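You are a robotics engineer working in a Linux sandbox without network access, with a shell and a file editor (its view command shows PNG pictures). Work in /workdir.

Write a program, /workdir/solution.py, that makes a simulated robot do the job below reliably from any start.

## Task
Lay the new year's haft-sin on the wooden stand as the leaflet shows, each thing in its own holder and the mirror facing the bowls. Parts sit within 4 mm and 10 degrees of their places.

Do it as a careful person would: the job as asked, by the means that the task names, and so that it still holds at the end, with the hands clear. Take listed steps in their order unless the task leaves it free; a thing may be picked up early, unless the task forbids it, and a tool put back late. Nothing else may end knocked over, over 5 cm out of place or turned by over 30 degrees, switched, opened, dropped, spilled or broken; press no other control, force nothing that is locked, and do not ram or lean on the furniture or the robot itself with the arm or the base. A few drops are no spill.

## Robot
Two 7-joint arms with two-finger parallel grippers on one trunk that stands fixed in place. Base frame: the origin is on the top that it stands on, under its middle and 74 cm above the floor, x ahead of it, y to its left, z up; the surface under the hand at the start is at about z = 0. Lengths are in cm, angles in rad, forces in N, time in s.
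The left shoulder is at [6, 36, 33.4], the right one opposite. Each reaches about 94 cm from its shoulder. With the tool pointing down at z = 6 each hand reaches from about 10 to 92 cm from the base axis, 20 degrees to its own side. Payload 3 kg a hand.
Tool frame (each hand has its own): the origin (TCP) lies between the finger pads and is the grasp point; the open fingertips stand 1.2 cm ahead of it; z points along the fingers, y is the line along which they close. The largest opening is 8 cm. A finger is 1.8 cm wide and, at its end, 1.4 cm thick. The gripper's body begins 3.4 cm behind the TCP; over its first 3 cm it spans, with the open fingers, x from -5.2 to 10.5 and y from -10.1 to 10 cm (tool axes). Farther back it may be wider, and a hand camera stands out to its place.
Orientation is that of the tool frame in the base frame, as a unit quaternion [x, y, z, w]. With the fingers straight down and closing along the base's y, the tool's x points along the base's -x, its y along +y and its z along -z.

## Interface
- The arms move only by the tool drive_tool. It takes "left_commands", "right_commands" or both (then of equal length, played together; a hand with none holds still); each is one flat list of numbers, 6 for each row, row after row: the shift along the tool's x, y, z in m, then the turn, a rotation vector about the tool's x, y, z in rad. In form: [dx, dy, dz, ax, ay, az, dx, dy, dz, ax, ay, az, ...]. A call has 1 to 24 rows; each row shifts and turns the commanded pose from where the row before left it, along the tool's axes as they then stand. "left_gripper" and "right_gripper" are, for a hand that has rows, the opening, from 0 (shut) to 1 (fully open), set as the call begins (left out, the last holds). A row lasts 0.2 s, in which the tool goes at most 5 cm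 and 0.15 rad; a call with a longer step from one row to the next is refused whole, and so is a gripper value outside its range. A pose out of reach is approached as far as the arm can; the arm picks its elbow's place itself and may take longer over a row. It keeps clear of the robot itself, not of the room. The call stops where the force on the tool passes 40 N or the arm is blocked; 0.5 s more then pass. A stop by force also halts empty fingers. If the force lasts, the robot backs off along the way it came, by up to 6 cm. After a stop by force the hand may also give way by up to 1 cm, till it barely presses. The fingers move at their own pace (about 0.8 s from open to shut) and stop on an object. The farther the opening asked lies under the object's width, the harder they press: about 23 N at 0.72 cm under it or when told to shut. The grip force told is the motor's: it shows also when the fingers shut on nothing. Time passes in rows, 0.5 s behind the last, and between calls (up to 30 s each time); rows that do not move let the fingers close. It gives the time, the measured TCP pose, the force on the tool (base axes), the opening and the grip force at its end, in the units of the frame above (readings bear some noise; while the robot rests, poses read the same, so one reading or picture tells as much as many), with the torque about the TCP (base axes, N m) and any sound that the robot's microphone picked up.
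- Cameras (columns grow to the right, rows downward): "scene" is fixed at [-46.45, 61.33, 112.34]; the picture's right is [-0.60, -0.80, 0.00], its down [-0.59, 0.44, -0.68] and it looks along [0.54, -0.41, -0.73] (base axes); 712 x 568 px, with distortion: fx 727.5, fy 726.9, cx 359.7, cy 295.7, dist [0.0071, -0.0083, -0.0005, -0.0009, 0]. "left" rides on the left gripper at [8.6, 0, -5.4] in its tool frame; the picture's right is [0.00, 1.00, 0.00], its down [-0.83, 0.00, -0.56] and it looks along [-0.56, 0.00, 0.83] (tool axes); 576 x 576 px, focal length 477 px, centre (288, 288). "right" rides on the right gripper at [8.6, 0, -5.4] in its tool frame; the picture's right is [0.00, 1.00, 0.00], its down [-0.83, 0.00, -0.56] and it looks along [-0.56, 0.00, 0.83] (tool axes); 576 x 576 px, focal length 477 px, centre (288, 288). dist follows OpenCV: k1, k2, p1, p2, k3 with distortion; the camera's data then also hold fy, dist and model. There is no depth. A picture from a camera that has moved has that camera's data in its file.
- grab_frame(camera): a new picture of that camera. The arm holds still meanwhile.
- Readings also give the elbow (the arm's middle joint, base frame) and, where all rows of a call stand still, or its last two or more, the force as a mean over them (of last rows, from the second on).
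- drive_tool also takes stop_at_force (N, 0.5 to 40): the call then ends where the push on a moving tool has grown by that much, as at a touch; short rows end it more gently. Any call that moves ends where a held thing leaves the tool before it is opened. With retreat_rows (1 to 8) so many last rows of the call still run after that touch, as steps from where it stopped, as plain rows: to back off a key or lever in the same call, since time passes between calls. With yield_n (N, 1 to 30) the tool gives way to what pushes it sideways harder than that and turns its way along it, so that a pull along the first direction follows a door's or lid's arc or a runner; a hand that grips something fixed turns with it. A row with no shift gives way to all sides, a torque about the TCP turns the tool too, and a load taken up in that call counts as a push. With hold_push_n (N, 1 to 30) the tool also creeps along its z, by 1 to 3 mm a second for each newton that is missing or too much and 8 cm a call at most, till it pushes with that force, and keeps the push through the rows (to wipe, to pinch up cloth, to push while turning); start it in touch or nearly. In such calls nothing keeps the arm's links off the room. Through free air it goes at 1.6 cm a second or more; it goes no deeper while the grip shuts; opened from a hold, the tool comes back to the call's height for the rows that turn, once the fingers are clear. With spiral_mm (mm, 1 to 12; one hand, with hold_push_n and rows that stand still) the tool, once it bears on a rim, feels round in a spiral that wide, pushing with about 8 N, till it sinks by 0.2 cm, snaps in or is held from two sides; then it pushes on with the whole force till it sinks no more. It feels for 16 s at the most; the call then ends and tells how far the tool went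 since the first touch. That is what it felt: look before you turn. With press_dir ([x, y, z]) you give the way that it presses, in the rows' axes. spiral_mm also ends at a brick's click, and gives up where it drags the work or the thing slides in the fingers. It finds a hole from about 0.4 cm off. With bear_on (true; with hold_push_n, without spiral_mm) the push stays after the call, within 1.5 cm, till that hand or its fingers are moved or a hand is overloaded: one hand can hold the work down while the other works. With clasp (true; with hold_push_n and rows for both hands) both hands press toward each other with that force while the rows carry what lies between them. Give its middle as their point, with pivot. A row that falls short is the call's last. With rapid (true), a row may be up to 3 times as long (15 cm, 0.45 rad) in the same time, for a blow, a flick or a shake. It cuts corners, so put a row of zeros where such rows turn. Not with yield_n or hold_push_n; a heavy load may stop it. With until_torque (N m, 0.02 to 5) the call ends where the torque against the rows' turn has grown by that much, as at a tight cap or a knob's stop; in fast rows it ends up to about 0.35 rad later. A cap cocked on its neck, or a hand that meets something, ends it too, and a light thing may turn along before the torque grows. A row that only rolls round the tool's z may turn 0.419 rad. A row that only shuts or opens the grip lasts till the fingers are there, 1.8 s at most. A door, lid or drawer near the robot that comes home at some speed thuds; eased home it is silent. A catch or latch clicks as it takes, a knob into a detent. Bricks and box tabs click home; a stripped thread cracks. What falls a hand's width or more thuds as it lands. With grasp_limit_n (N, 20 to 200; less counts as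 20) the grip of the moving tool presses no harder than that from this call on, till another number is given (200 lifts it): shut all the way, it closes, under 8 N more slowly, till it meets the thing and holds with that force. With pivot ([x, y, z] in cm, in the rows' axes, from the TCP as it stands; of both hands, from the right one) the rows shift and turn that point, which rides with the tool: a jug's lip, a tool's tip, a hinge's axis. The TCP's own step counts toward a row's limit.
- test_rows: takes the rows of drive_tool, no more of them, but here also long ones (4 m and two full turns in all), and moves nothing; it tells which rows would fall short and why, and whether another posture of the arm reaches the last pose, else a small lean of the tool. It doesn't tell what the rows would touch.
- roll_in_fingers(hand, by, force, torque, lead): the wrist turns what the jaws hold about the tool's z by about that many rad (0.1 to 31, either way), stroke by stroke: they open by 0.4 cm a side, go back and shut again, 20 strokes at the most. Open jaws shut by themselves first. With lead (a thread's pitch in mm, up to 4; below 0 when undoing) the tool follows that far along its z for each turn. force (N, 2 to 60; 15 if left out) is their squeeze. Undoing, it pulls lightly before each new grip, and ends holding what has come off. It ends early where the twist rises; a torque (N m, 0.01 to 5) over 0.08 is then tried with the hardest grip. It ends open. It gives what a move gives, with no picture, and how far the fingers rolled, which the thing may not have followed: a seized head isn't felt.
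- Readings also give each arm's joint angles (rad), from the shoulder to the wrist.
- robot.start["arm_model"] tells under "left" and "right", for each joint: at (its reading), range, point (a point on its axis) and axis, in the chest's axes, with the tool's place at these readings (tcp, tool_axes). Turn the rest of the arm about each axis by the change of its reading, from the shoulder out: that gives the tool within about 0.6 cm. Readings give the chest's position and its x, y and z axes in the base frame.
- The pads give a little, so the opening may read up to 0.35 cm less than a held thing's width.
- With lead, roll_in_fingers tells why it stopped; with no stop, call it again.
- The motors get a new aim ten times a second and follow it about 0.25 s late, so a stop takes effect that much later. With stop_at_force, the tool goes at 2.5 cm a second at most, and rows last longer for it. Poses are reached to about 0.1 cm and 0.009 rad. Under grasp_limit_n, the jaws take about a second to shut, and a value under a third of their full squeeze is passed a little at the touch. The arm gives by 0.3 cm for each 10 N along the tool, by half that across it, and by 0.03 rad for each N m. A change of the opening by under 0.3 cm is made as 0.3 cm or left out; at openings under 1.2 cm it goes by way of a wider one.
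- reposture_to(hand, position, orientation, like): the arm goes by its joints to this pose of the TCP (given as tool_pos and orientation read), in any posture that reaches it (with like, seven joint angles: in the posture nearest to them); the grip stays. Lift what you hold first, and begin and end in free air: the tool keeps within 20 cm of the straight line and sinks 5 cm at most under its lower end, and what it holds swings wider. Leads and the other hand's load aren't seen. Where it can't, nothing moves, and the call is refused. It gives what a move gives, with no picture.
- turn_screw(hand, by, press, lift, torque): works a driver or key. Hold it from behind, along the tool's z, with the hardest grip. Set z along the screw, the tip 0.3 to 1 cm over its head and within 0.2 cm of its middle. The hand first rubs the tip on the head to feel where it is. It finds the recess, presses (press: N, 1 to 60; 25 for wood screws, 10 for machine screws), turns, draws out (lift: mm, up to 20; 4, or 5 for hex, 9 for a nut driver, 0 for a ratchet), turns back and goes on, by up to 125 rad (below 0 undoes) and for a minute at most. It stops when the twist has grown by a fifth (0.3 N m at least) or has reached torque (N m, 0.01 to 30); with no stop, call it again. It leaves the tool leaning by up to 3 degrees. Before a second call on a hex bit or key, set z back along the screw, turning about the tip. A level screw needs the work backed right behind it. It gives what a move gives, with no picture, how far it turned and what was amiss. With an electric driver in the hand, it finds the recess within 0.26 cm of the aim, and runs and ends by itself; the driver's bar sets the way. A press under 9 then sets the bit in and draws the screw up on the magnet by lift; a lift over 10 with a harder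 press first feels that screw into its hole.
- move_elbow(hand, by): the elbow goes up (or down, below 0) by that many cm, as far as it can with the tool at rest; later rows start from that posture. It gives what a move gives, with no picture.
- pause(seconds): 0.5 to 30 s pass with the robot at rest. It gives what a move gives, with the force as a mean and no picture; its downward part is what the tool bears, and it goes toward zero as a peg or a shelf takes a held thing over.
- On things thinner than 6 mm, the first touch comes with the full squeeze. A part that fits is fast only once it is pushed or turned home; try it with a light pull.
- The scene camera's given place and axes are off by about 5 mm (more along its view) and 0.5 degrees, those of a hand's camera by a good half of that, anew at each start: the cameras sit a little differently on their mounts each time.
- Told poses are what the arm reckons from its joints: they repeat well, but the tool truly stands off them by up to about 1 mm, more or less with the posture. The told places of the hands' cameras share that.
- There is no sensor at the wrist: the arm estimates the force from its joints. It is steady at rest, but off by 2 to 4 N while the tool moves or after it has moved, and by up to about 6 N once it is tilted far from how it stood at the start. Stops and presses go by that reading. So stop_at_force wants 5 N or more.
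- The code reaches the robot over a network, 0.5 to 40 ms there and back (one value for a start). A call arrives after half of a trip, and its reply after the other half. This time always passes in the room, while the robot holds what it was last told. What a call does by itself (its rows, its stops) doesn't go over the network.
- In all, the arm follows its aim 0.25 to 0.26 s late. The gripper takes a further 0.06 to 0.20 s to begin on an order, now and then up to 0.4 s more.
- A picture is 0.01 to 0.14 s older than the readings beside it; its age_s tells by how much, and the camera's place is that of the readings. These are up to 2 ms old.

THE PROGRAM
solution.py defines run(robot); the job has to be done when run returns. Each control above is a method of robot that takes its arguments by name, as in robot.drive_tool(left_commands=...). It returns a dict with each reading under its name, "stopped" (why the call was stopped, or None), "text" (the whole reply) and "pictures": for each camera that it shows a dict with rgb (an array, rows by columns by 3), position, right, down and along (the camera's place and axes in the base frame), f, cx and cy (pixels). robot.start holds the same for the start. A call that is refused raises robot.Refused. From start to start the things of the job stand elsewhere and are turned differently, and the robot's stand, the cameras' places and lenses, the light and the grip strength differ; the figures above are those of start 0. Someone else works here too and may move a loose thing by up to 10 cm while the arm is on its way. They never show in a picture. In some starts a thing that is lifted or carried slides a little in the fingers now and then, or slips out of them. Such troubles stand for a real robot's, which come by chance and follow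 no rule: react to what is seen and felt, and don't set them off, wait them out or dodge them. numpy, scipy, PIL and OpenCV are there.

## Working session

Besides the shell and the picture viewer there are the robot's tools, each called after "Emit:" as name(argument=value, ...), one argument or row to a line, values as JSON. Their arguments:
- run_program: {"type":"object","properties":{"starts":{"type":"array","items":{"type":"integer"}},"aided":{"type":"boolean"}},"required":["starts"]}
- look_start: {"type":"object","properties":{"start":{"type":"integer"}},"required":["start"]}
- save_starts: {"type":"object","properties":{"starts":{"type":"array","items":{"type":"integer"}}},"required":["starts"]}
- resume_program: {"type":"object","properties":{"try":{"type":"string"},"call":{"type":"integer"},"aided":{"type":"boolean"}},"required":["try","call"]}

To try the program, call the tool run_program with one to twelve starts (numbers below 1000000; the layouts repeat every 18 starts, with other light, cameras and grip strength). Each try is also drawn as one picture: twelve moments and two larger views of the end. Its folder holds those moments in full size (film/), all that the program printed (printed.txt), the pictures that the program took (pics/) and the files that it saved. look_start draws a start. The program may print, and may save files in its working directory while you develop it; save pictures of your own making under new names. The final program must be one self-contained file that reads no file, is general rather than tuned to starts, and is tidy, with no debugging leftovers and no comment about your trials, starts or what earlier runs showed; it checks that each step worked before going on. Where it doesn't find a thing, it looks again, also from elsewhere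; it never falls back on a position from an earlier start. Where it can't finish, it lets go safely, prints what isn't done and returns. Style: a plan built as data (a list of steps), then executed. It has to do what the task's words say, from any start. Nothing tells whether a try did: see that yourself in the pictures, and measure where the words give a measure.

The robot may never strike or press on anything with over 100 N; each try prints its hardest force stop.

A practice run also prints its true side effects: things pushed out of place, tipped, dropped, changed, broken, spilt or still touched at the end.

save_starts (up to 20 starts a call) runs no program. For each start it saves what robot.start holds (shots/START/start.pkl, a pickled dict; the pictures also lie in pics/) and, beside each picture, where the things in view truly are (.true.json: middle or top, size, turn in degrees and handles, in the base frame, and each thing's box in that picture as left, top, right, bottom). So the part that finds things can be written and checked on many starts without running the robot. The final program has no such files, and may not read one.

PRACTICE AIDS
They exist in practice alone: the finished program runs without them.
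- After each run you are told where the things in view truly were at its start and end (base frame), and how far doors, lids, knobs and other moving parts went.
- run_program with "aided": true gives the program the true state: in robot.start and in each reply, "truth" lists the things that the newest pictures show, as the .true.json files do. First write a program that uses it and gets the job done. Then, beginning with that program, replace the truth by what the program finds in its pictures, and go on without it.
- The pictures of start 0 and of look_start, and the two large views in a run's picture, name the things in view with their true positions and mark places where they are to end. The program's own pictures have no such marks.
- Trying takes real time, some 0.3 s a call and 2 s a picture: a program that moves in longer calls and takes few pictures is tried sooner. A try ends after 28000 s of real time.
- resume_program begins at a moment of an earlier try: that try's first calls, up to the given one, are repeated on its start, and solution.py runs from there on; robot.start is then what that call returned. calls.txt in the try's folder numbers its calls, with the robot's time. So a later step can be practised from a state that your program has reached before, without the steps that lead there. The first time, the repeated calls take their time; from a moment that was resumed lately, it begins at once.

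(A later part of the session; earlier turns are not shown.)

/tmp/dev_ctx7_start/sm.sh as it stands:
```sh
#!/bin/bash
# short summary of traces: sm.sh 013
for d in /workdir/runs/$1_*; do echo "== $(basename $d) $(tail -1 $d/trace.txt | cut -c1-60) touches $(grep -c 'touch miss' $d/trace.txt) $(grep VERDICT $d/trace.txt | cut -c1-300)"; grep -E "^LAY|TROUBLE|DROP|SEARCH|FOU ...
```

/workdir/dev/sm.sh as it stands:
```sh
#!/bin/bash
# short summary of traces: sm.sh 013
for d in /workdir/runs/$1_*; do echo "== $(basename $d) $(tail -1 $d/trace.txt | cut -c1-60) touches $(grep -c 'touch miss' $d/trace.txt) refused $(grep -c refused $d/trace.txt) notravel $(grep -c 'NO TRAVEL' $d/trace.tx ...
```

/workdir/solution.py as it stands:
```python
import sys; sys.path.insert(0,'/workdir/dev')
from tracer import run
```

Emit:
run_program(
  starts=[50,51,52,53,54,55],
  aided=true,
)

```text
start 50: the program ran to its end; ended at 1045 s after 612 calls; force stops 0; side effects: none; picture: runs/032_start50/film.png
truly, at the start (base frame, cm): sumac bowl middle [14.3, 13.8, 2.3], turned -78.0 degrees; samanu bowl middle [54.0, 43.1, 2.0], turned 166.0 degrees; coin bowl middle [14.4, -22.7, 2.0], turned 147.0 degrees; oleaster bowl middle [32.9, 31.3, 2.4], turned 158.0 degrees; vinegar bowl middle [30.2, -23.6, 1.8], turned 41.0 degrees; garlic bowl middle [17.4, -10.4, 2.9], turned -121.0 degrees; wheatgrass bowl middle [21.7, 39.2, 4.4], turned 58.0 degrees; small apple middle [55.4, 17.4, 2.6], turned 22.0 degrees; brass mirror middle [44.6, 42.0, 9.1], turned -87.0 degrees; red taper candle middle [41.3, 48.3, 6.3], turned -87.0 degrees; blue wooden egg middle [48.8, -3.3, 2.7], turned 13.0 degrees; red taper candle middle [42.0, 35.3, 6.3], turned -87.0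 degrees; yellow wooden egg middle [50.0, -28.3, 2.7], turned 116.0 degrees; leaflet middle [64.6, -19.7, 13.3], turned -88.0 degrees; candle holder middle [42.8, 41.9, 1.4], turned -87.0 degrees; wooden stand middle [33.2, 5.0, 2.1], turned -90.0 degrees
truly, at the end (base frame, cm): sumac bowl middle [27.3, 20.9, 4.1], turned -64.0 degrees; samanu bowl middle [26.6, 12.9, 3.8], turned 128.0 degrees; coin bowl middle [26.3, 4.9, 3.8], turned 0.0 degrees; oleaster bowl middle [26.8, -3.2, 4.2], turned -37.0 degrees; vinegar bowl middle [27.6, -11.1, 3.6], turned 37.0 degrees; garlic bowl middle [34.4, 13.4, 4.7], turned 2.0 degrees; wheatgrass bowl middle [34.2, 4.9, 6.2], turned -86.0 degrees; small apple middle [34.5, -3.6, 4.4], turned 18.0 degrees; brass mirror middle [41.1, 4.9, 10.1], turned -90.0 degrees; red taper candle middle [40.8, -6.6, 7.3], turned -166.0 degrees; blue wooden egg middle [34.9, 21.3, 4.5], turned 37.0 degrees; red taper candle middle [40.7, 16.4, 7.3], turned -119.0 degrees; yellow wooden egg middle [35.0, -11.5, 4.5], turned 11.0 degrees

start 51: the program ran to its end; ended at 749 s after 472 calls; force stops 0; side effects: none; picture: runs/032_start51/film.png
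truly, at the start (base frame, cm): sumac bowl middle [10.9, -21.0, 2.3], turned 44.0 degrees; samanu bowl middle [31.1, 35.7, 2.0], turned -138.0 degrees; coin bowl middle [17.1, -45.8, 2.0], turned -99.0 degrees; oleaster bowl middle [11.4, 13.5, 2.4], turned -44.0 degrees; vinegar bowl middle [39.1, -57.7, 1.8], turned 149.0 degrees; garlic bowl middle [32.4, -46.4, 2.9], turned 164.0 degrees; wheatgrass bowl middle [48.7, 38.5, 4.4], turned -36.0 degrees; small apple middle [56.4, 14.5, 2.6], turned 45.0 degrees; brass mirror middle [43.2, 20.7, 9.1], turned -103.0 degrees; red taper candle middle [41.7, 27.7, 6.3], turned -103.0 degrees; blue wooden egg middle [48.9, -37.0, 2.7], turned 50.0 degrees; red taper candle middle [38.8, 15.1, 6.3], turned -103.0 degrees; yellow wooden egg middle [49.1, -24.1, 2.7], turned -63.0 degrees; leaflet middle [64.4, -33.7, 13.3], turned -89.0 degrees; candle holder middle [41.4, 21.1, 1.4], turned -103.0 degrees; egg rest middle [43.0, -41.5, 1.0], turned -90.0 degrees
truly, at the end (base frame, cm): sumac bowl middle [27.5, 6.1, 4.1], turned 32.0 degrees; samanu bowl middle [26.7, -2.1, 3.8], turned 82.0 degrees; coin bowl middle [26.4, -10.0, 3.8], turned 77.0 degrees; oleaster bowl middle [26.9, -18.1, 4.2], turned -40.0 degrees; vinegar bowl middle [27.5, -25.9, 3.6], turned -154.0 degrees; garlic bowl middle [34.4, -1.4, 4.7], turned -13.0 degrees; wheatgrass bowl middle [34.3, -10.0, 6.2], turned -117.0 degrees; small apple middle [34.5, -18.6, 4.4], turned 41.0 degrees; brass mirror middle [41.2, -10.0, 10.1], turned -90.0 degrees; red taper candle middle [40.8, -21.5, 7.3], turned -139.0 degrees; blue wooden egg middle [35.0, 6.5, 4.5], turned 125.0 degrees; yellow wooden egg middle [35.0, -26.5, 4.5], turned -158.0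 degrees

start 52: the program ran to its end; ended at 810 s after 495 calls; force stops 0; side effects: none; picture: runs/032_start52/film.png
truly, at the start (base frame, cm): sumac bowl middle [27.3, -45.6, 2.3], turned -44.0 degrees; samanu bowl middle [24.2, 36.9, 2.0], turned -87.0 degrees; coin bowl middle [16.7, -15.2, 2.0], turned 146.0 degrees; oleaster bowl middle [21.0, 25.2, 2.4], turned 93.0 degrees; vinegar bowl middle [25.5, -30.1, 1.8], turned 19.0 degrees; garlic bowl middle [42.7, -47.4, 2.9], turned 74.0 degrees; wheatgrass bowl middle [64.3, 21.1, 4.4], turned 115.0 degrees; small apple middle [52.5, 8.1, 2.6], turned -53.0 degrees; brass mirror middle [44.9, 32.4, 9.1], turned -92.0 degrees; red taper candle middle [42.1, 39.0, 6.3], turned -92.0 degrees; blue wooden egg middle [48.3, -9.7, 2.7], turned 154.0 degrees; red taper candle middle [41.7, 26.0, 6.3], turned -92.0 degrees; yellow wooden egg middle [50.5, -43.2, 2.7], turned 96.0 degrees; leaflet middle [65.6, -28.4, 13.3], turned -90.0 degrees; egg rest middle [43.0, -31.5, 1.0], turned -90.0 degrees; candle holder middle [43.1, 32.4, 1.4], turned -92.0 degrees
truly, at the end (base frame, cm): sumac bowl middle [27.5, 16.0, 4.1], turned -148.0 degrees; samanu bowl middle [26.7, 7.9, 3.8], turned 113.0 degrees; coin bowl middle [26.5, 0.0, 3.8], turned 154.0 degrees; oleaster bowl middle [26.8, -7.9, 4.2], turned -88.0 degrees; vinegar bowl middle [27.4, -16.0, 3.6], turned 99.0 degrees; garlic bowl middle [34.4, 8.5, 4.7], turned -132.0 degrees; wheatgrass bowl middle [34.2, -0.1, 6.2], turned -145.0 degrees; small apple middle [34.5, -8.6, 4.4], turned 101.0 degrees; brass mirror middle [41.2, 0.0, 10.1], turned -90.0 degrees; red taper candle middle [40.8, -11.5, 7.3], turned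 -171.0 degrees; blue wooden egg middle [34.9, 16.5, 4.5], turned -142.0 degrees; red taper candle middle [40.8, 11.5, 7.3], turned -95.0 degrees; yellow wooden egg middle [35.1, -16.4, 4.5], turned 157.0 degrees

start 53: the program ran to its end; ended at 772 s after 490 calls; force stops 0; side effects: none; picture: runs/032_start53/film.png
truly, at the start (base frame, cm): sumac bowl middle [17.9, -56.9, 2.3], turned 54.0 degrees; samanu bowl middle [29.2, 19.1, 2.0], turned -112.0 degrees; oleaster bowl middle [27.2, 31.7, 2.4], turned 77.0 degrees; vinegar bowl middle [22.9, -40.3, 1.8], turned 148.0 degrees; garlic bowl middle [16.0, -23.3, 2.9], turned 83.0 degrees; wheatgrass bowl middle [11.2, 7.0, 4.4], turned 28.0 degrees; small apple middle [37.6, 41.5, 2.6], turned 119.0 degrees; brass mirror middle [52.5, 13.8, 9.1], turned -96.0 degrees; red taper candle middle [50.1, 20.6, 6.3], turned -96.0 degrees; blue wooden egg middle [50.1, -23.0, 2.7], turned -8.0 degrees; red taper candle middle [48.9, 7.7, 6.3], turned -96.0 degrees; yellow wooden egg middle [44.6, -54.0, 2.7], turned -165.0 degrees; egg rest middle [43.0, -41.5, 1.0], turned -90.0 degrees; leaflet middle [64.7, -36.9, 13.3], turned -91.0 degrees; candle holder middle [50.7, 14.0, 1.4], turned -96.0 degrees; wooden stand middle [33.2, -10.0, 2.1], turned -90.0 degrees
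truly, at the end (base frame, cm): sumac bowl middle [27.6, 6.0, 4.1], turned -98.0 degrees; samanu bowl middle [26.9, -1.9, 3.8], turned -115.0 degrees; coin bowl middle [26.4, -10.1, 3.8], turned -27.0 degrees; oleaster bowl middle [26.8, -18.0, 4.2], turned -115.0 degrees; vinegar bowl middle [27.6, -26.0, 3.6], turned -100.0 degrees; garlic bowl middle [34.6, -1.5, 4.7], turned 171.0 degrees; wheatgrass bowl middle [34.2, -10.1, 6.2], turned 149.0 degrees; small apple middle [34.5, -18.4, 4.4], turned -30.0 degrees; brass mirror middle [41.2, -10.1, 10.1], turned -90.0 degrees; red taper candle middle [40.8, -21.5, 7.3], turned -155.0 degrees; blue wooden egg middle [35.1, 6.5, 4.5], turned 58.0 degrees; red taper candle middle [40.8, 1.5, 7.3], turned -107.0 degrees; yellow wooden egg middle [35.1, -26.5, 4.6], turned -81.0 degrees

start 54: the program ran to its end; ended at 837 s after 526 calls; force stops 0; side effects: none; picture: runs/032_start54/film.png
truly, at the start (base frame, cm): sumac bowl middle [16.3, -22.8, 2.3], turned -127.0 degrees; samanu bowl middle [30.3, 47.8, 2.0], turned -42.0 degrees; coin bowl middle [23.1, -37.1, 2.0], turned 31.0 degrees; oleaster bowl middle [53.4, 34.6, 2.4], turned -94.0 degrees; vinegar bowl middle [12.2, 6.7, 1.8], turned 22.0 degrees; garlic bowl middle [28.0, -18.9, 2.9], turned -2.0 degrees; small apple middle [17.6, 51.6, 2.6], turned 153.0 degrees; brass mirror middle [43.4, 42.4, 9.1], turned -100.0 degrees; red taper candle middle [41.6, 49.4, 6.3], turned -100.0 degrees; blue wooden egg middle [40.5, -33.9, 2.7], turned 58.0 degrees; red taper candle middle [39.3, 36.6, 6.3], turned -100.0 degrees; yellow wooden egg middle [30.4, -29.0, 2.7], turned 10.0 degrees; leaflet middle [61.2, -17.0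, 13.3], turned -81.0 degrees; candle holder middle [41.6, 42.7, 1.4], turned -100.0 degrees; egg rest middle [43.0, -21.5, 1.0], turned -90.0 degrees; wooden stand middle [33.2, 10.0, 2.1], turned -90.0 degrees
truly, at the end (base frame, cm): sumac bowl middle [27.6, 26.1, 4.1], turned -99.0 degrees; samanu bowl middle [26.9, 18.0, 3.8], turned -115.0 degrees; coin bowl middle [26.4, 10.0, 3.8], turned 31.0 degrees; oleaster bowl middle [26.9, 2.0, 4.2], turned 149.0 degrees; vinegar bowl middle [27.5, -6.1, 3.6], turned -18.0 degrees; garlic bowl middle [34.5, 18.6, 4.7], turned 5.0 degrees; wheatgrass bowl middle [34.3, 10.0, 6.2], turned -151.0 degrees; small apple middle [34.6, 1.5, 4.4], turned -35.0 degrees; brass mirror middle [41.2, 10.0, 10.1], turned -90.0 degrees; red taper candle middle [40.8, -1.5, 7.3], turned -160.0 degrees; blue wooden egg middle [35.0, 26.5, 4.5], turned 66.0 degrees; red taper candle middle [40.8, 21.5, 7.3], turned -124.0 degrees; yellow wooden egg middle [35.1, -6.6, 4.5], turned 30.0 degrees

start 55: the program ran to its end; ended at 796 s after 489 calls; force stops 0; side effects: none; picture: runs/032_start55/film.png
truly, at the start (base frame, cm): sumac bowl middle [35.7, -37.8, 2.3], turned 8.0 degrees; samanu bowl middle [12.0, 12.5, 2.0], turned 138.0 degrees; coin bowl middle [15.0, -50.7, 2.0], turned 41.0 degrees; oleaster bowl middle [54.3, -5.5, 2.4], turned 155.0 degrees; vinegar bowl middle [45.7, -57.4, 1.8], turned 76.0 degrees; garlic bowl middle [21.4, -38.4, 2.9], turned -179.0 degrees; wheatgrass bowl middle [15.4, 2.8, 4.4], turned 23.0 degrees; small apple middle [25.4, 40.1, 2.6], turned -170.0 degrees; brass mirror middle [42.6, 23.8, 9.1], turned -65.0 degrees; red taper candle middle [37.2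, 28.5, 6.3], turned -65.0 degrees; blue wooden egg middle [48.7, -16.5, 2.7], turned 69.0 degrees; yellow wooden egg middle [44.8, -44.6, 3.3], turned -97.0 degrees; leaflet middle [65.7, -44.6, 13.3], turned -91.0 degrees; egg rest middle [45.3, -40.8, 1.0], turned -97.0 degrees; candle holder middle [40.9, 23.1, 1.4], turned -65.0 degrees; wooden stand middle [33.2, -10.0, 2.1], turned -90.0 degrees
truly, at the end (base frame, cm): sumac bowl middle [27.5, 6.1, 4.1], turned 160.0 degrees; oleaster bowl middle [26.7, -18.0, 4.2], turned 19.0 degrees; vinegar bowl middle [27.4, -26.0, 3.6], turned -76.0 degrees; small apple middle [34.4, -18.6, 4.4], turned 44.0 degrees; yellow wooden egg middle [35.0, -26.6, 4.5], turned 14.0 degrees
```

```bash
cd /workdir; dev/sm.sh 032 150 22
```

```text
== 032_start50 END t 1045.2 cpu 108 views 103 MB 456 touches 14 refused 0 notravel 2 spirals 3 VERDICT ok [33.1, 4.9, 2.1]
LAY candle left socket t 153.4 call 97
   touch miss [ 0.01 -0.1   2.16] gap 1.76 NOT SEATED
LAY samanu second front ring t 515.0 call 328
   DROP at [54.11, 42.98, 9.13]
  FOUND [56.85 41.6   2.22] tilt 59 az -34 q1.00 a0.74 err [ 0.05 -0.1   1.6 ] truetilt 60 v 65
LAY samanu second front ring t 624.9 call 391
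  MAKE WAY
LAY samanu second front ring t 673.7 call 411
  FOUND [57.1  15.15  1.95] tilt 0 az 0 q1.00 a0.89 err [-0.   -0.05  0.  ] truetilt 0 v 75
== 032_start51 END t 749.4 cpu 68 views 77 MB 481 touches 13 refused 0 notravel 1 spirals 0 VERDICT ok [33.2, -10.0, 2.1]
== 032_start52 END t 810.2 cpu 71 views 80 MB 435 touches 13 refused 0 notravel 5 spirals 0 VERDICT ok [33.2, 0.0, 2.1]
== 032_start53 END t 772.2 cpu 74 views 83 MB 423 touches 15 refused 0 notravel 3 spirals 3 VERDICT ok [33.2, -10.0, 2.1]
LAY mirror slot t 87.7 call 61
   touch miss [-0.   -0.01  1.93] gap 0.8 NOT SEATED
   touch miss [-0.07 -0.04  1.91] gap 0.8 NOT SEATED
== 032_start54 END t 836.7 cpu 98 views 90 MB 407 touches 13 refused 4 notravel 2 spirals 0 VERDICT ok [33.2, 10.0, 2.1]
LAY samanu second front ring t 463.7 call 299
  TROUBLE the samanu is not under the hand t 483.0 call 311
  FOUND [32.29 52.84  1.95] tilt 0 az 0 q1.00 a0.84 err [ 0.09 -0.06  0.  ] truetilt 0 v 63
LAY coins third front ring t 719.7 call 454
  MAKE WAY
== 032_start55 END t 795.7 cpu 77 views 79 MB 427 touches 13 refused 0 notravel 2 spirals 2 VERDICT ok [33.2, -10.0, 2.1]
LAY apple back right ring t 285.4 call 186
  MAKE WAY
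```

```bash
cd /workdir && ls && wc -l dev/hs.py solution.py
```

```text
dev
pics
runs
shots
solution.py
start0
[ctx9] bowls: real play ~0.1-0.12, first touch enters only 60%; garlic topples if released on rim. prior z (from grasp) good to 0.05, fitted z/tilt is noise; bottom touch <0.15, rim >0.4. t_touch.py/t_touch2.py stats
[ctx9] other 025 issues: s13 garlic lost at (32,34) search very long; s9 left arm NO TRAVEL to PARKED from [-0.24 1.08 1.86 2.39 -1.67 1.93 -0.98]; right arm refusals for postures with q3~1.3,q2~-1.2; s8 garlic search matched apple
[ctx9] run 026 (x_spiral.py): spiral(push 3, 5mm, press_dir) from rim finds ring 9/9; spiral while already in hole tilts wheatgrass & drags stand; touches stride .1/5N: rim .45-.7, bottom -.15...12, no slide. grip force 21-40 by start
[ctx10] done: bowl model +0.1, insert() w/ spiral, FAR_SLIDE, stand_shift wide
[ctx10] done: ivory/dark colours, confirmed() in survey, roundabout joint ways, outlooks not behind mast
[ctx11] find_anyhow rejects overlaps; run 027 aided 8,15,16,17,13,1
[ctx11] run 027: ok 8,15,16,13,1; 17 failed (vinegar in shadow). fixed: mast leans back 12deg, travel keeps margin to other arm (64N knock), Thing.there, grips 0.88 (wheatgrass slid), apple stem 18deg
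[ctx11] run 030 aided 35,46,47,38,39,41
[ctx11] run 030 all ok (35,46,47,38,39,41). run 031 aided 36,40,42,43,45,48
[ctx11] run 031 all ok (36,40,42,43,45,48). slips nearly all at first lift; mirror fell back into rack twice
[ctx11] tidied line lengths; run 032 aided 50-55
  2045 dev/hs.py
     2 solution.py
  2047 total
```

```bash
cd /workdir && sed -n 1,420p dev/hs.py
```

```text
"""Lay the haft-sin on its wooden stand, step by step as the leaflet shows.

The hand cameras find everything and are calibrated on the stand's rings. For each thing a
planner picks the arm and the slant of the hand that keep clear of the rest. The thing is
measured again before the grasp, in the fingers over its holder, and after it is let go.

Lengths are in cm and angles in rad; poses are 4 x 4 matrices in the base frame.
"""
from collections import Counter
from dataclasses import dataclass, replace
from itertools import islice, product

import cv2
import numpy as np
from scipy.spatial.transform import Rotation

# ------------------------------------------------------------------------------ the plan

PLAN = [
    {"step": 2, "thing": "mirror", "holder": "slot"},
    {"step": 3, "thing": "candle", "holder": "left socket"},
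    {"step": 3, "thing": "candle", "holder": "right socket"},
    {"step": 4, "thing": "wheatgrass", "holder": "back middle ring"},
    {"step": 5, "thing": "apple", "holder": "back right ring"},
    {"step": 5, "thing": "garlic", "holder": "back left ring"},
    {"step": 6, "thing": "yellow egg", "holder": "right cup"},
    {"step": 6, "thing": "blue egg", "holder": "left cup"},
    {"step": 7, "thing": "samanu", "holder": "second front ring"},
    {"step": 7, "thing": "sumac", "holder": "first front ring"},
    {"step": 8, "thing": "vinegar", "holder": "fifth front ring"},
    {"step": 8, "thing": "oleaster", "holder": "fourth front ring"},
    {"step": 8, "thing": "coins", "holder": "third front ring"},
]

# ------------------------------------------------------------------------------ geometry

UP = np.array([0.0, 0.0, 1.0])
DEG = np.pi / 180


def pose(place=(0, 0, 0), turn=(0, 0, 0)):
    """The pose with this origin, turned by a rotation vector."""
    out = np.eye(4)
    out[:3, :3] = cv2.Rodrigues(np.array(turn, float))[0]
    out[:3, 3] = place
    return out


def moved(frame, points):
    """Points of one frame, or of a stack of frames, in the frame above."""
    return points @ np.swapaxes(frame[..., :3, :3], -1, -2) + frame[..., None, :3, 3]


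def shifted(frame, by):
    out = frame.copy()
    out[..., :3, 3] += by
    return out


def heading(frame):
    return np.arctan2(frame[1, 0], frame[0, 0])


def tilt(frame):
    return np.arccos(np.clip(frame[2, 2], -1, 1))


def azimuth(frame):
    """The way that a frame is tilted."""
    return np.arctan2(frame[1, 2], frame[0, 2])


def lies(frame):
    return tilt(frame) > 12 * DEG


def unit(vectors):
    return vectors / np.linalg.norm(vectors, axis=-1, keepdims=True)


def wrapped(angle):
    return (angle + np.pi) % (2 * np.pi) - np.pi


def turn_between(a, b):
    """The rotation vector, in the axes of pose a, that takes it to pose b."""
    return Rotation.from_matrix(a[:3, :3].T @ b[:3, :3]).as_rotvec()


def turn_onto(a, b):
    """The least rotation vector that takes direction a to direction b."""
    axis = np.cross(a, b)
    return axis * np.arctan2(np.linalg.norm(axis), a @ b) / max(np.linalg.norm(axis), 1e-9)


def tool_pose(stance):
    """Tool poses with level jaws for stances (x, y, z, yaw, lean).

    At no lean the fingers point down; a lean over zero lowers the camera's side.
    """
    stance = np.asarray(stance, float)
    cy, sy = np.cos(stance[..., 3]), np.sin(stance[..., 3])
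    cl, sl = np.cos(stance[..., 4]), np.sin(stance[..., 4])
    out = np.zeros(stance.shape[:-1] + (4, 4))
    out[..., :3, 0] = np.stack([-cl * cy, -cl * sy, -sl], -1)
    out[..., :3, 1] = np.stack([-sy, cy, 0 * cy], -1)
    out[..., :3, 2] = np.stack([sl * cy, sl * sy, -cl], -1)
    out[..., :3, 3] = stance[..., :3]
    out[..., 3, 3] = 1
    return out


def grid(xs, ys, zs):
    return np.stack(np.meshgrid(xs, ys, zs, indexing="ij"), -1).reshape(-1, 3).astype(float)


def circle(radius, z, centre=(0, 0), count=48):
    angle = np.linspace(0, 2 * np.pi, count, endpoint=False)
    return np.c_[centre[0] + radius * np.cos(angle), centre[1] + radius * np.sin(angle),
                 np.full(count, z)]


def lathe(profile, count=48):
    """Points on a turned shape, from its (radius, height) profile."""
    return np.vstack([circle(radius, z, count=count) for radius, z in profile])


def surface(profile, count=14):
    """Points on a turned shape and the normals there; its profile runs from the foot out and up."""
    along = unit(np.gradient(np.array(profile, float), axis=0))
    return lathe(profile, count), lathe(along[:, ::-1] * (1, -1), count)


def directions(count):
    """Unit vectors, spread evenly."""
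    z, angle = np.linspace(0.999, -0.999, count), 2.4 * np.arange(count)
    return np.c_[np.sqrt(1 - z * z) * np.cos(angle), np.sqrt(1 - z * z) * np.sin(angle), z]


@dataclass
class Solid:
    """A box or a cylinder about its z axis, given by half sizes, grown by a rounding."""
    frame: np.ndarray
    half: tuple
    round: bool = False
    grown: float = 0.0

    @property
    def span(self):
        """The half sizes of the box round it."""
        return np.array((self.half[0], *self.half) if self.round else self.half)

    def at(self, frame):
        return replace(self, frame=frame @ self.frame)

    def distance(self, points):
        local = np.abs((points - self.frame[:3, 3]) @ self.frame[:3, :3])
        if self.round:
            local = np.stack([np.hypot(local[..., 0], local[..., 1]), local[..., 2]], -1)
        out = local - self.half
        outside = np.sqrt(np.square(np.maximum(out, 0)).sum(-1))
        return outside + np.minimum(out.max(-1), 0) - self.grown

    def filling(self):
        """Points about 2 cm apart that fill it."""
        points = grid(*[np.linspace(-size, size, int(size) + 2) for size in self.span])
        if self.round:
            points[:, :2] /= np.maximum(1, np.hypot(points[:, :1], points[:, 1:2]) / self.half[0])
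        return moved(self.frame, points)


def box(x, y, z):
    spans = np.array([x, y, z], float)
    return Solid(pose(spans.mean(1)), tuple(np.ptp(spans, axis=1) / 2))


def post(radius, z, centre=(0, 0)):
    return Solid(pose((*centre, np.mean(z))), (radius, (z[1] - z[0]) / 2), round=True)


def ball(centre, radius):
    return Solid(pose(centre), (0, 0, 0), grown=radius)


def clearance(points, solids, radii=0.0, enough=6.0):
    """The least distance from the solids for each set of points (..., n, 3)."""
    least = np.full(points.shape[:-2], enough)
    low, high = points.reshape(-1, 3).min(0, initial=1e3), points.reshape(-1, 3).max(0, initial=-1e3)
    middle, reach = (low + high) / 2, np.linalg.norm(high - low) / 2 + np.max(radii) + enough
    for solid in solids:
        if solid.distance(middle) < reach:
            least = np.minimum(least, (solid.distance(points) - radii).min(-1))
    return least


# ------------------------------------------------------------------------------ the things

@dataclass
class Holder:
    """A holder in the stand's frame: x towards the mirror's edge, y to the left."""
    x: float
    y: float
    top: float
    outer: float = 1.96
    inner: float = 1.68


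STAND_TOP = 1.8
HOLDERS = {
    "slot": Holder(8.0, 0.0, 3.6, outer=0, inner=0),
    "left socket": Holder(7.6, 11.5, 4.2, 1.36, 1.0),
    "right socket": Holder(7.6, -11.5, 4.2, 1.36, 1.0),
    "left cup": Holder(1.8, 16.5, 3.2, 2.36, 1.92),
    "back left ring": Holder(1.3, 8.5, 2.6),
    "back middle ring": Holder(1.0, 0.0, 2.6),
    "back right ring": Holder(1.3, -8.5, 2.8, 2.96, 2.53),
    "right cup": Holder(1.8, -16.5, 3.2, 2.36, 1.92),
    "first front ring": Holder(-5.7, 16.0, 2.6),
    "second front ring": Holder(-6.4, 8.0, 2.6),
    "third front ring": Holder(-6.8, 0.0, 2.6),
    "fourth front ring": Holder(-6.4, -8.0, 2.6),
    "fifth front ring": Holder(-5.7, -16.0, 2.6),
}


def holder_outlines(holder):
    if holder.outer:
        return [circle(r, holder.top, (holder.x, holder.y)) for r in (holder.outer, holder.inner)]
    return [grid([holder.x - a, holder.x + a], [-b, b], [holder.top])
            for a, b in ((1.15, 3.83), (0.45, 3.03))]


def board_edge(inset, z):
    corners = circle(3.1 - inset, z, count=32)
    return corners + np.copysign((7.09, 17.39, 0), corners)


def holder_solid(holder):
    if holder.outer:
        return post(holder.outer, (0, holder.top), (holder.x, holder.y))
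    return box((holder.x - 1.2, holder.x + 1.2), (-3.9, 3.9), (0, holder.top))


COLOURS = {                        # hue and its leeway (degrees), saturation, brightness (logs)
    "wine": (-16, 10, (0.45, 0.98), (-2.0, -0.2)),
    "red": (-3, 7, (0.7, 1.5), (-2.0, 0.0)),
    "scarlet": (22, 15, (0.45, 1.1), (-1.6, 0.2)),
    "rust": (37, 16, (0.42, 1.2), (-2.2, 0.0)),
    "brown": (20, 30, (0.1, 0.5), (-2.4, -0.5)),
    "plum": (0, 22, (0.1, 0.35), (-2.0, -0.5)),
    "wood": (45, 18, (0.17, 0.62), (-1.9, 0.2)),
    "brass": (66, 16, (0.45, 1.1), (-1.8, 0.6)),
    "gold": (80, 13, (0.55, 1.6), (-1.6, 0.6)),
    "straw": (88, 14, (0.17, 0.52), (-1.3, 0.6)),
    "green": (123, 17, (0.4, 1.2), (-2.6, -0.4)),
    "ivory": (-35, 65, (0.025, 0.16), (-0.7, 0.9)),
    "turquoise": (186, 9, (0.4, 1.6), (-2.2, 0.2)),
    "blue": (-117, 14, (0.3, 1.1), (-1.6, 0.2)),
    "pale": (0, 180, (0.0, 0.14), (-0.75, 1.0)),
}


@dataclass
class Kind:
    """What is known of a kind of thing, in its own frame with the origin under its foot."""
    outlines: list                 # convex point sets whose outlines show as edges
    solids: list                   # what the hand has to keep clear of
    marks: dict                    # for each colour, points that show it
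    skin: dict = None              # for each colour, points and normals all over it
    rough: tuple = (0.0, 1.0)      # how much the brightness may change from mark to mark
    vivid: float = 2.2             # how much more a change of hue counts as an edge than a shadow
    crisp: float = 0.7             # the share of its outline that a good picture shows as an edge
    heap: list = ()                # convex point sets that hide some of the outlines
    tenon: list = ()               # an outline that shows only while it is lifted or lies
    bands: list = ()               # edges round it: radius, height and the normal's slope in degrees
    grip: float = 0.0              # height at which the jaws take it; 0 if it isn't to be moved
    grips: tuple = ()              # the same, to choose from, once it has fallen
    width: float = 0.0             # its width there
    short: float = 0.0             # how far the TCP stays behind that point
    slide: tuple = (0.3, 0.1, 0, 0, 0, 0)        # how far it may come to sit off in the jaws
    leeway: float = 0.15           # how far it may be off and still go into its holder
    leans: tuple = (0, -12, -24, -36, -48, -60, 24, 36)     # leans of the hand worth trying, in degrees
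    round: bool = True             # whether it is the same from all sides
    footed: bool = False           # whether it has a foot that can be felt round into its ring
    watched: bool = False          # whether it takes the other hand's camera to see how it is held
    count: int = 1
    floor: float = 0.0             # the height of its top, if other things may stand on it

    def __post_init__(self):
        self.hull = np.vstack([*self.outlines, *self.heap, *self.tenon])
        self.middle = self.hull[:, 2].max() / 2 * UP
        self.stout = self.width > 4


FOOT = [(1.46, 0.05), (1.46, 1.0)]
BOWL = [(1.7, 1.1), (2.33, 1.6), (2.7, 2.2), (2.78, 2.9), (2.8, 3.65)]
EGG = [(0.2, 0.0), (0.62, 0.08), (1.18, 0.35), (1.63, 0.77), (1.93, 1.27), (2.1, 1.84), (2.15, 2.4),
       (2.11, 2.96), (1.98, 3.54), (1.76, 4.16), (1.47, 4.65), (1.06, 5.06), (0.57, 5.32), (0.2, 5.42)]
EGG_BANDS = [(1.88, 1.15, -25), (1.97, 1.37, -22), (1.86, 3.88, 22), (1.75, 4.15, 28)]
APPLE = [(0.92, 0.03), (1.45, 0.3), (1.92, 0.68), (2.33, 1.25), (2.61, 1.9), (2.77, 2.6), (2.81, 3.3),
         (2.6, 4.05), (2.15, 4.72), (1.6, 5.02), (1.1, 5.14)]
CANDLE = [(0.82, 0.08), (0.885, 0.15), (0.885, 8.56), (0.27, 11.15)]
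MIRROR = np.array([(x * face, y * side, z) for face in (1, -1) for side in (1, -1) for x, y, z in (
    (0.33, 5.14, 2.34), (0.33, 5.14, 11.31), (0.33, 3.99, 13.56), (0.33, 0.0, 16.6),
    (0.38, 5.08, 2.4), (0.38, 5.08, 11.29), (0.38, 3.95, 13.52), (0.38, 0.0, 16.53))])
MIRROR_FRAME = np.array([(0, side * y, z) for side in (1, -1) for y, z in (
    (4.9, 4), (4.9, 6), (4.9, 8), (4.9, 10), (4.6, 12), (3.7, 13.3), (2.4, 14.3), (1.2, 15.2))])
LEAFLET_FACE = pose(turn=(0, 28 * DEG, 0))


def disc(radius, z):
    return np.vstack([circle(radius * part, z, count=count)
                      for part, count in ((0.3, 6), (0.65, 12), (1.0, 18))])


def printed(ys, zs):
    return moved(LEAFLET_FACE, grid([0], ys, zs))


def bowl(marks, heap, **more):
    glaze = surface([(0.7, 0), (1.35, 0), (1.5, 0.4), *BOWL[1:-1], (2.8, 3.35)])
    filling = surface([heap[0], np.mean(heap, 0), heap[-1], (heap[-1][0] / 2, heap[-1][1])])
    usual = {"grip": 3.4, "grips": (2.9, 2.3), "width": 5.6, "slide": (0.3, 0.1, 0, 0, 0.06, 0),
             "footed": True}
    return Kind([lathe(BOWL)], [post(2.8, (0, 3.6)), post(heap[0][0], (0, heap[-1][1]))], marks,
                {"turquoise": glaze, next(iter(marks)): filling}, heap=[lathe(heap, 12)], tenon=[lathe(FOOT)],
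                bands=[(2.8, 3.64, 90), (2.6, 3.66, 90), (*FOOT[0], -90)], **{**usual, **more})


def egg(colour, **more):
    return Kind([lathe(EGG)], [post(2.15, (0, 4.3)), post(1.5, (0, 5.5))], {colour: disc(1.0, 4.5)},
                {colour: surface(EGG)}, bands=EGG_BANDS, grip=2.6, grips=(2.4,), short=0.45,
                width=4.3, slide=(0.3, 0.1, 0, 0, 0.06, 0), **more)


KINDS = {
    "sumac": bowl({"wine": disc(2.0, 3.7)}, [(1.9, 3.7), (0.5, 4.5)]),
    "samanu": bowl({"brown": disc(2.0, 3.5)}, [(1.9, 3.5), (0.5, 3.9)]),
    "coins": bowl({"gold": disc(2.0, 3.7)}, [(1.9, 3.6), (1.0, 4.1)], rough=(0.09, 1)),
    "oleaster": bowl({"rust": disc(2.0, 3.8)}, [(2.0, 3.9), (1.0, 4.7)], rough=(0.17, 1)),
    "vinegar": bowl({"straw": disc(2.0, 3.1)}, [(1.5, 3.1), (1.5, 3.2)], rough=(0, 0.1)),
    "garlic": bowl({"ivory": disc(1.5, 4.2), "dark": circle(2.35, 3.5, count=24)},
                   [(1.9, 3.9), (0.3, 5.7)]),
    "wheatgrass": bowl({"green": disc(1.9, 8.0)}, [(2.1, 4.2), (2.4, 8.8)],
                       crisp=0.5, grip=3.2, short=0.5, slide=(0.3, 0.1, 0.2, 0.02, 0.06, 0),
                       leans=(-62, -58), watched=True),
    "yellow egg": egg("gold", rough=(0, 0.17)),
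    "blue egg": egg("blue"),
    "apple": Kind([lathe(APPLE)], [post(2.85, (0, 4.4)), post(2.0, (0, 5.2))],
                  {"scarlet": disc(2.2, 3.2)}, {"scarlet": surface(APPLE)}, rough=(0, 0.17),
                  grip=2.8, grips=(2.9,), width=5.6),
    "candle": Kind([lathe(CANDLE, 24)], [post(0.9, (0, 9.5)), post(0.5, (0, 11))],
                   {"red": lathe([(0.5, z) for z in (4, 6, 8, 10)], 6)},
                   {"red": surface([(0.885, z) for z in np.linspace(0.2, 8.5, 8)] + [(0.6, 9.7), (0.3, 11)])},
                   grip=8.0, grips=(7.5, 6, 4.5, 3, 1.5), width=1.8,
                   slide=(0.1, 0.05, 0.15, 0.02, 0.05, 0), leeway=0.1, count=2),
    "mirror": Kind([MIRROR],
                   [box((-0.4, 0.4), (-y, y), (0, z)) for y, z in ((5.2, 12.5), (4, 14.7), (2, 16.6))],
                   {"brass": MIRROR_FRAME + 0.8 * UP},
                   tenon=[grid([-0.36, 0.36], [-2.93, 2.93], [0.12, 2.34])],
                   grip=14.2, width=0.8, slide=(0.2, 0.05, 0.15, 0.015, 0.02, 0.02), leeway=0.1,
                   round=False, watched=True, leans=(0, -12)),
    "stand": Kind([np.vstack([board_edge(0, 0.08), board_edge(0, 1.7), board_edge(0.1, STAND_TOP)]),
                   *[points for holder in HOLDERS.values() for points in holder_outlines(holder)]],
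                  [box((-10.2, 10.2), (-20.5, 20.5), (0, STAND_TOP))]
                  + [holder_solid(holder) for holder in HOLDERS.values()],
                  {"wood": grid([-9, -2.5, 4.5, 9], np.linspace(-18, 18, 10), [STAND_TOP]),
                   "pale": np.vstack([grid([-12, 12], np.linspace(-18, 18, 7), [0]),
                                      grid(np.linspace(-8, 8, 5), [-22.5, 22.5], [0])])},
                  vivid=1.0, round=False, floor=STAND_TOP),
    "leaflet": Kind([printed([-21, 21], [0.6, 31]), printed([-20, 20], [10.2, 19]),
                     printed([-16.8, -3.3], [1.7, 8.6])],
                    [box((0.53 * z - 2.3, 20), (-21.5, 21.5), (0, z)) for z in range(3, 28, 3)],
                    {"wood": np.vstack([printed([-17.5, -12.5, -7.5, 3, 7, 13, 17], [12, 21]),
                                        printed([-16, -13, -10, -7, -4], [7.3]),
                                        printed([-14, -11, -8, -6, 7, 9], [2.5])]),
                     "pale": np.vstack([printed([-18.5, -1.5, 2.5, 18], [2.5, 7.3]),
                                        printed([2, 8, 12, 18], [25.5]), printed([-9, 1, 11], [16])])},
                    vivid=1.0, round=False),
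    "rack": Kind([grid([-3.5, 3.5], [-8.5, 8.5], [0, 0.8])], [box((-3.5, 3.5), (-8.5, 8.5), (0, 2.8))],
                 {"wood": grid([-2.8, -0.5, 2.8], np.linspace(-7.8, 7.8, 8), [0.8]),
                  "red": grid([-1.3], [-6.5, 6.5], [5, 7, 9]), "brass": MIRROR_FRAME + (1.8, 0, 0.8)},
                 round=False, floor=0.8),
    "egg rest": Kind([grid([-3, 3], [-7, 7], [0, 0.6])]
                     + [circle(radius, 1.9, (0, y)) for radius in (2.5, 1.95) for y in (-3.8, 3.8)],
                     [box((-3, 3), (-7, 7), (0, 0.6)), *[post(2.5, (0, 1.9), (0, y)) for y in (-3.8, 3.8)]],
                     {"wood": grid([-2.3, 2.3], np.linspace(-6.3, 6.3, 7), [0.6]),
                      "pale": np.vstack([grid([-4.5, 4.5], [-5, 0, 5], [0]),
                                         grid([-1.5, 1.5], [-8.5, 8.5], [0])])},
                     round=False, floor=0.6),
}

TABLE = box((-200, 200), (-200, 200), (-50, 0))
WALL = [box((77.5, 200), (-200, 200), (-50, 200)),      # the wall behind the table
        box((72, 200), (-200, 200), (42, 200))]         # its window ledge
MAST = [post(5.5, (0, 7)), box((-10, 7.6), (-3, 3), (0, 12)),       # the robot's trunk, which leans back
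        post(2.5, (0, 90)).at(pose((1.85, 0, 0), (0, -12.3 * DEG, 0))), box((-30, 0), (-12, 12), (85, 110))]


HINT, FOUND, SURE = 0.2, 0.4, 0.55     # a sighting's quality: worth a closer look, enough, in no doubt


@dataclass(eq=False)
class Thing:
    name: str
    frame: np.ndarray
    quality: float = 0.0           # how well the pictures that placed it bear it out, 0 to 1
    agreed: float = 0.0            # the share of its outline that lay on edges there
    holder: str = None             # the holder that it has been put in

    @property
    def kind(self):
        return KINDS[self.name]

    @property
    def place(self):
        return self.frame[:3, 3]

    @property
    def middle(self):
```

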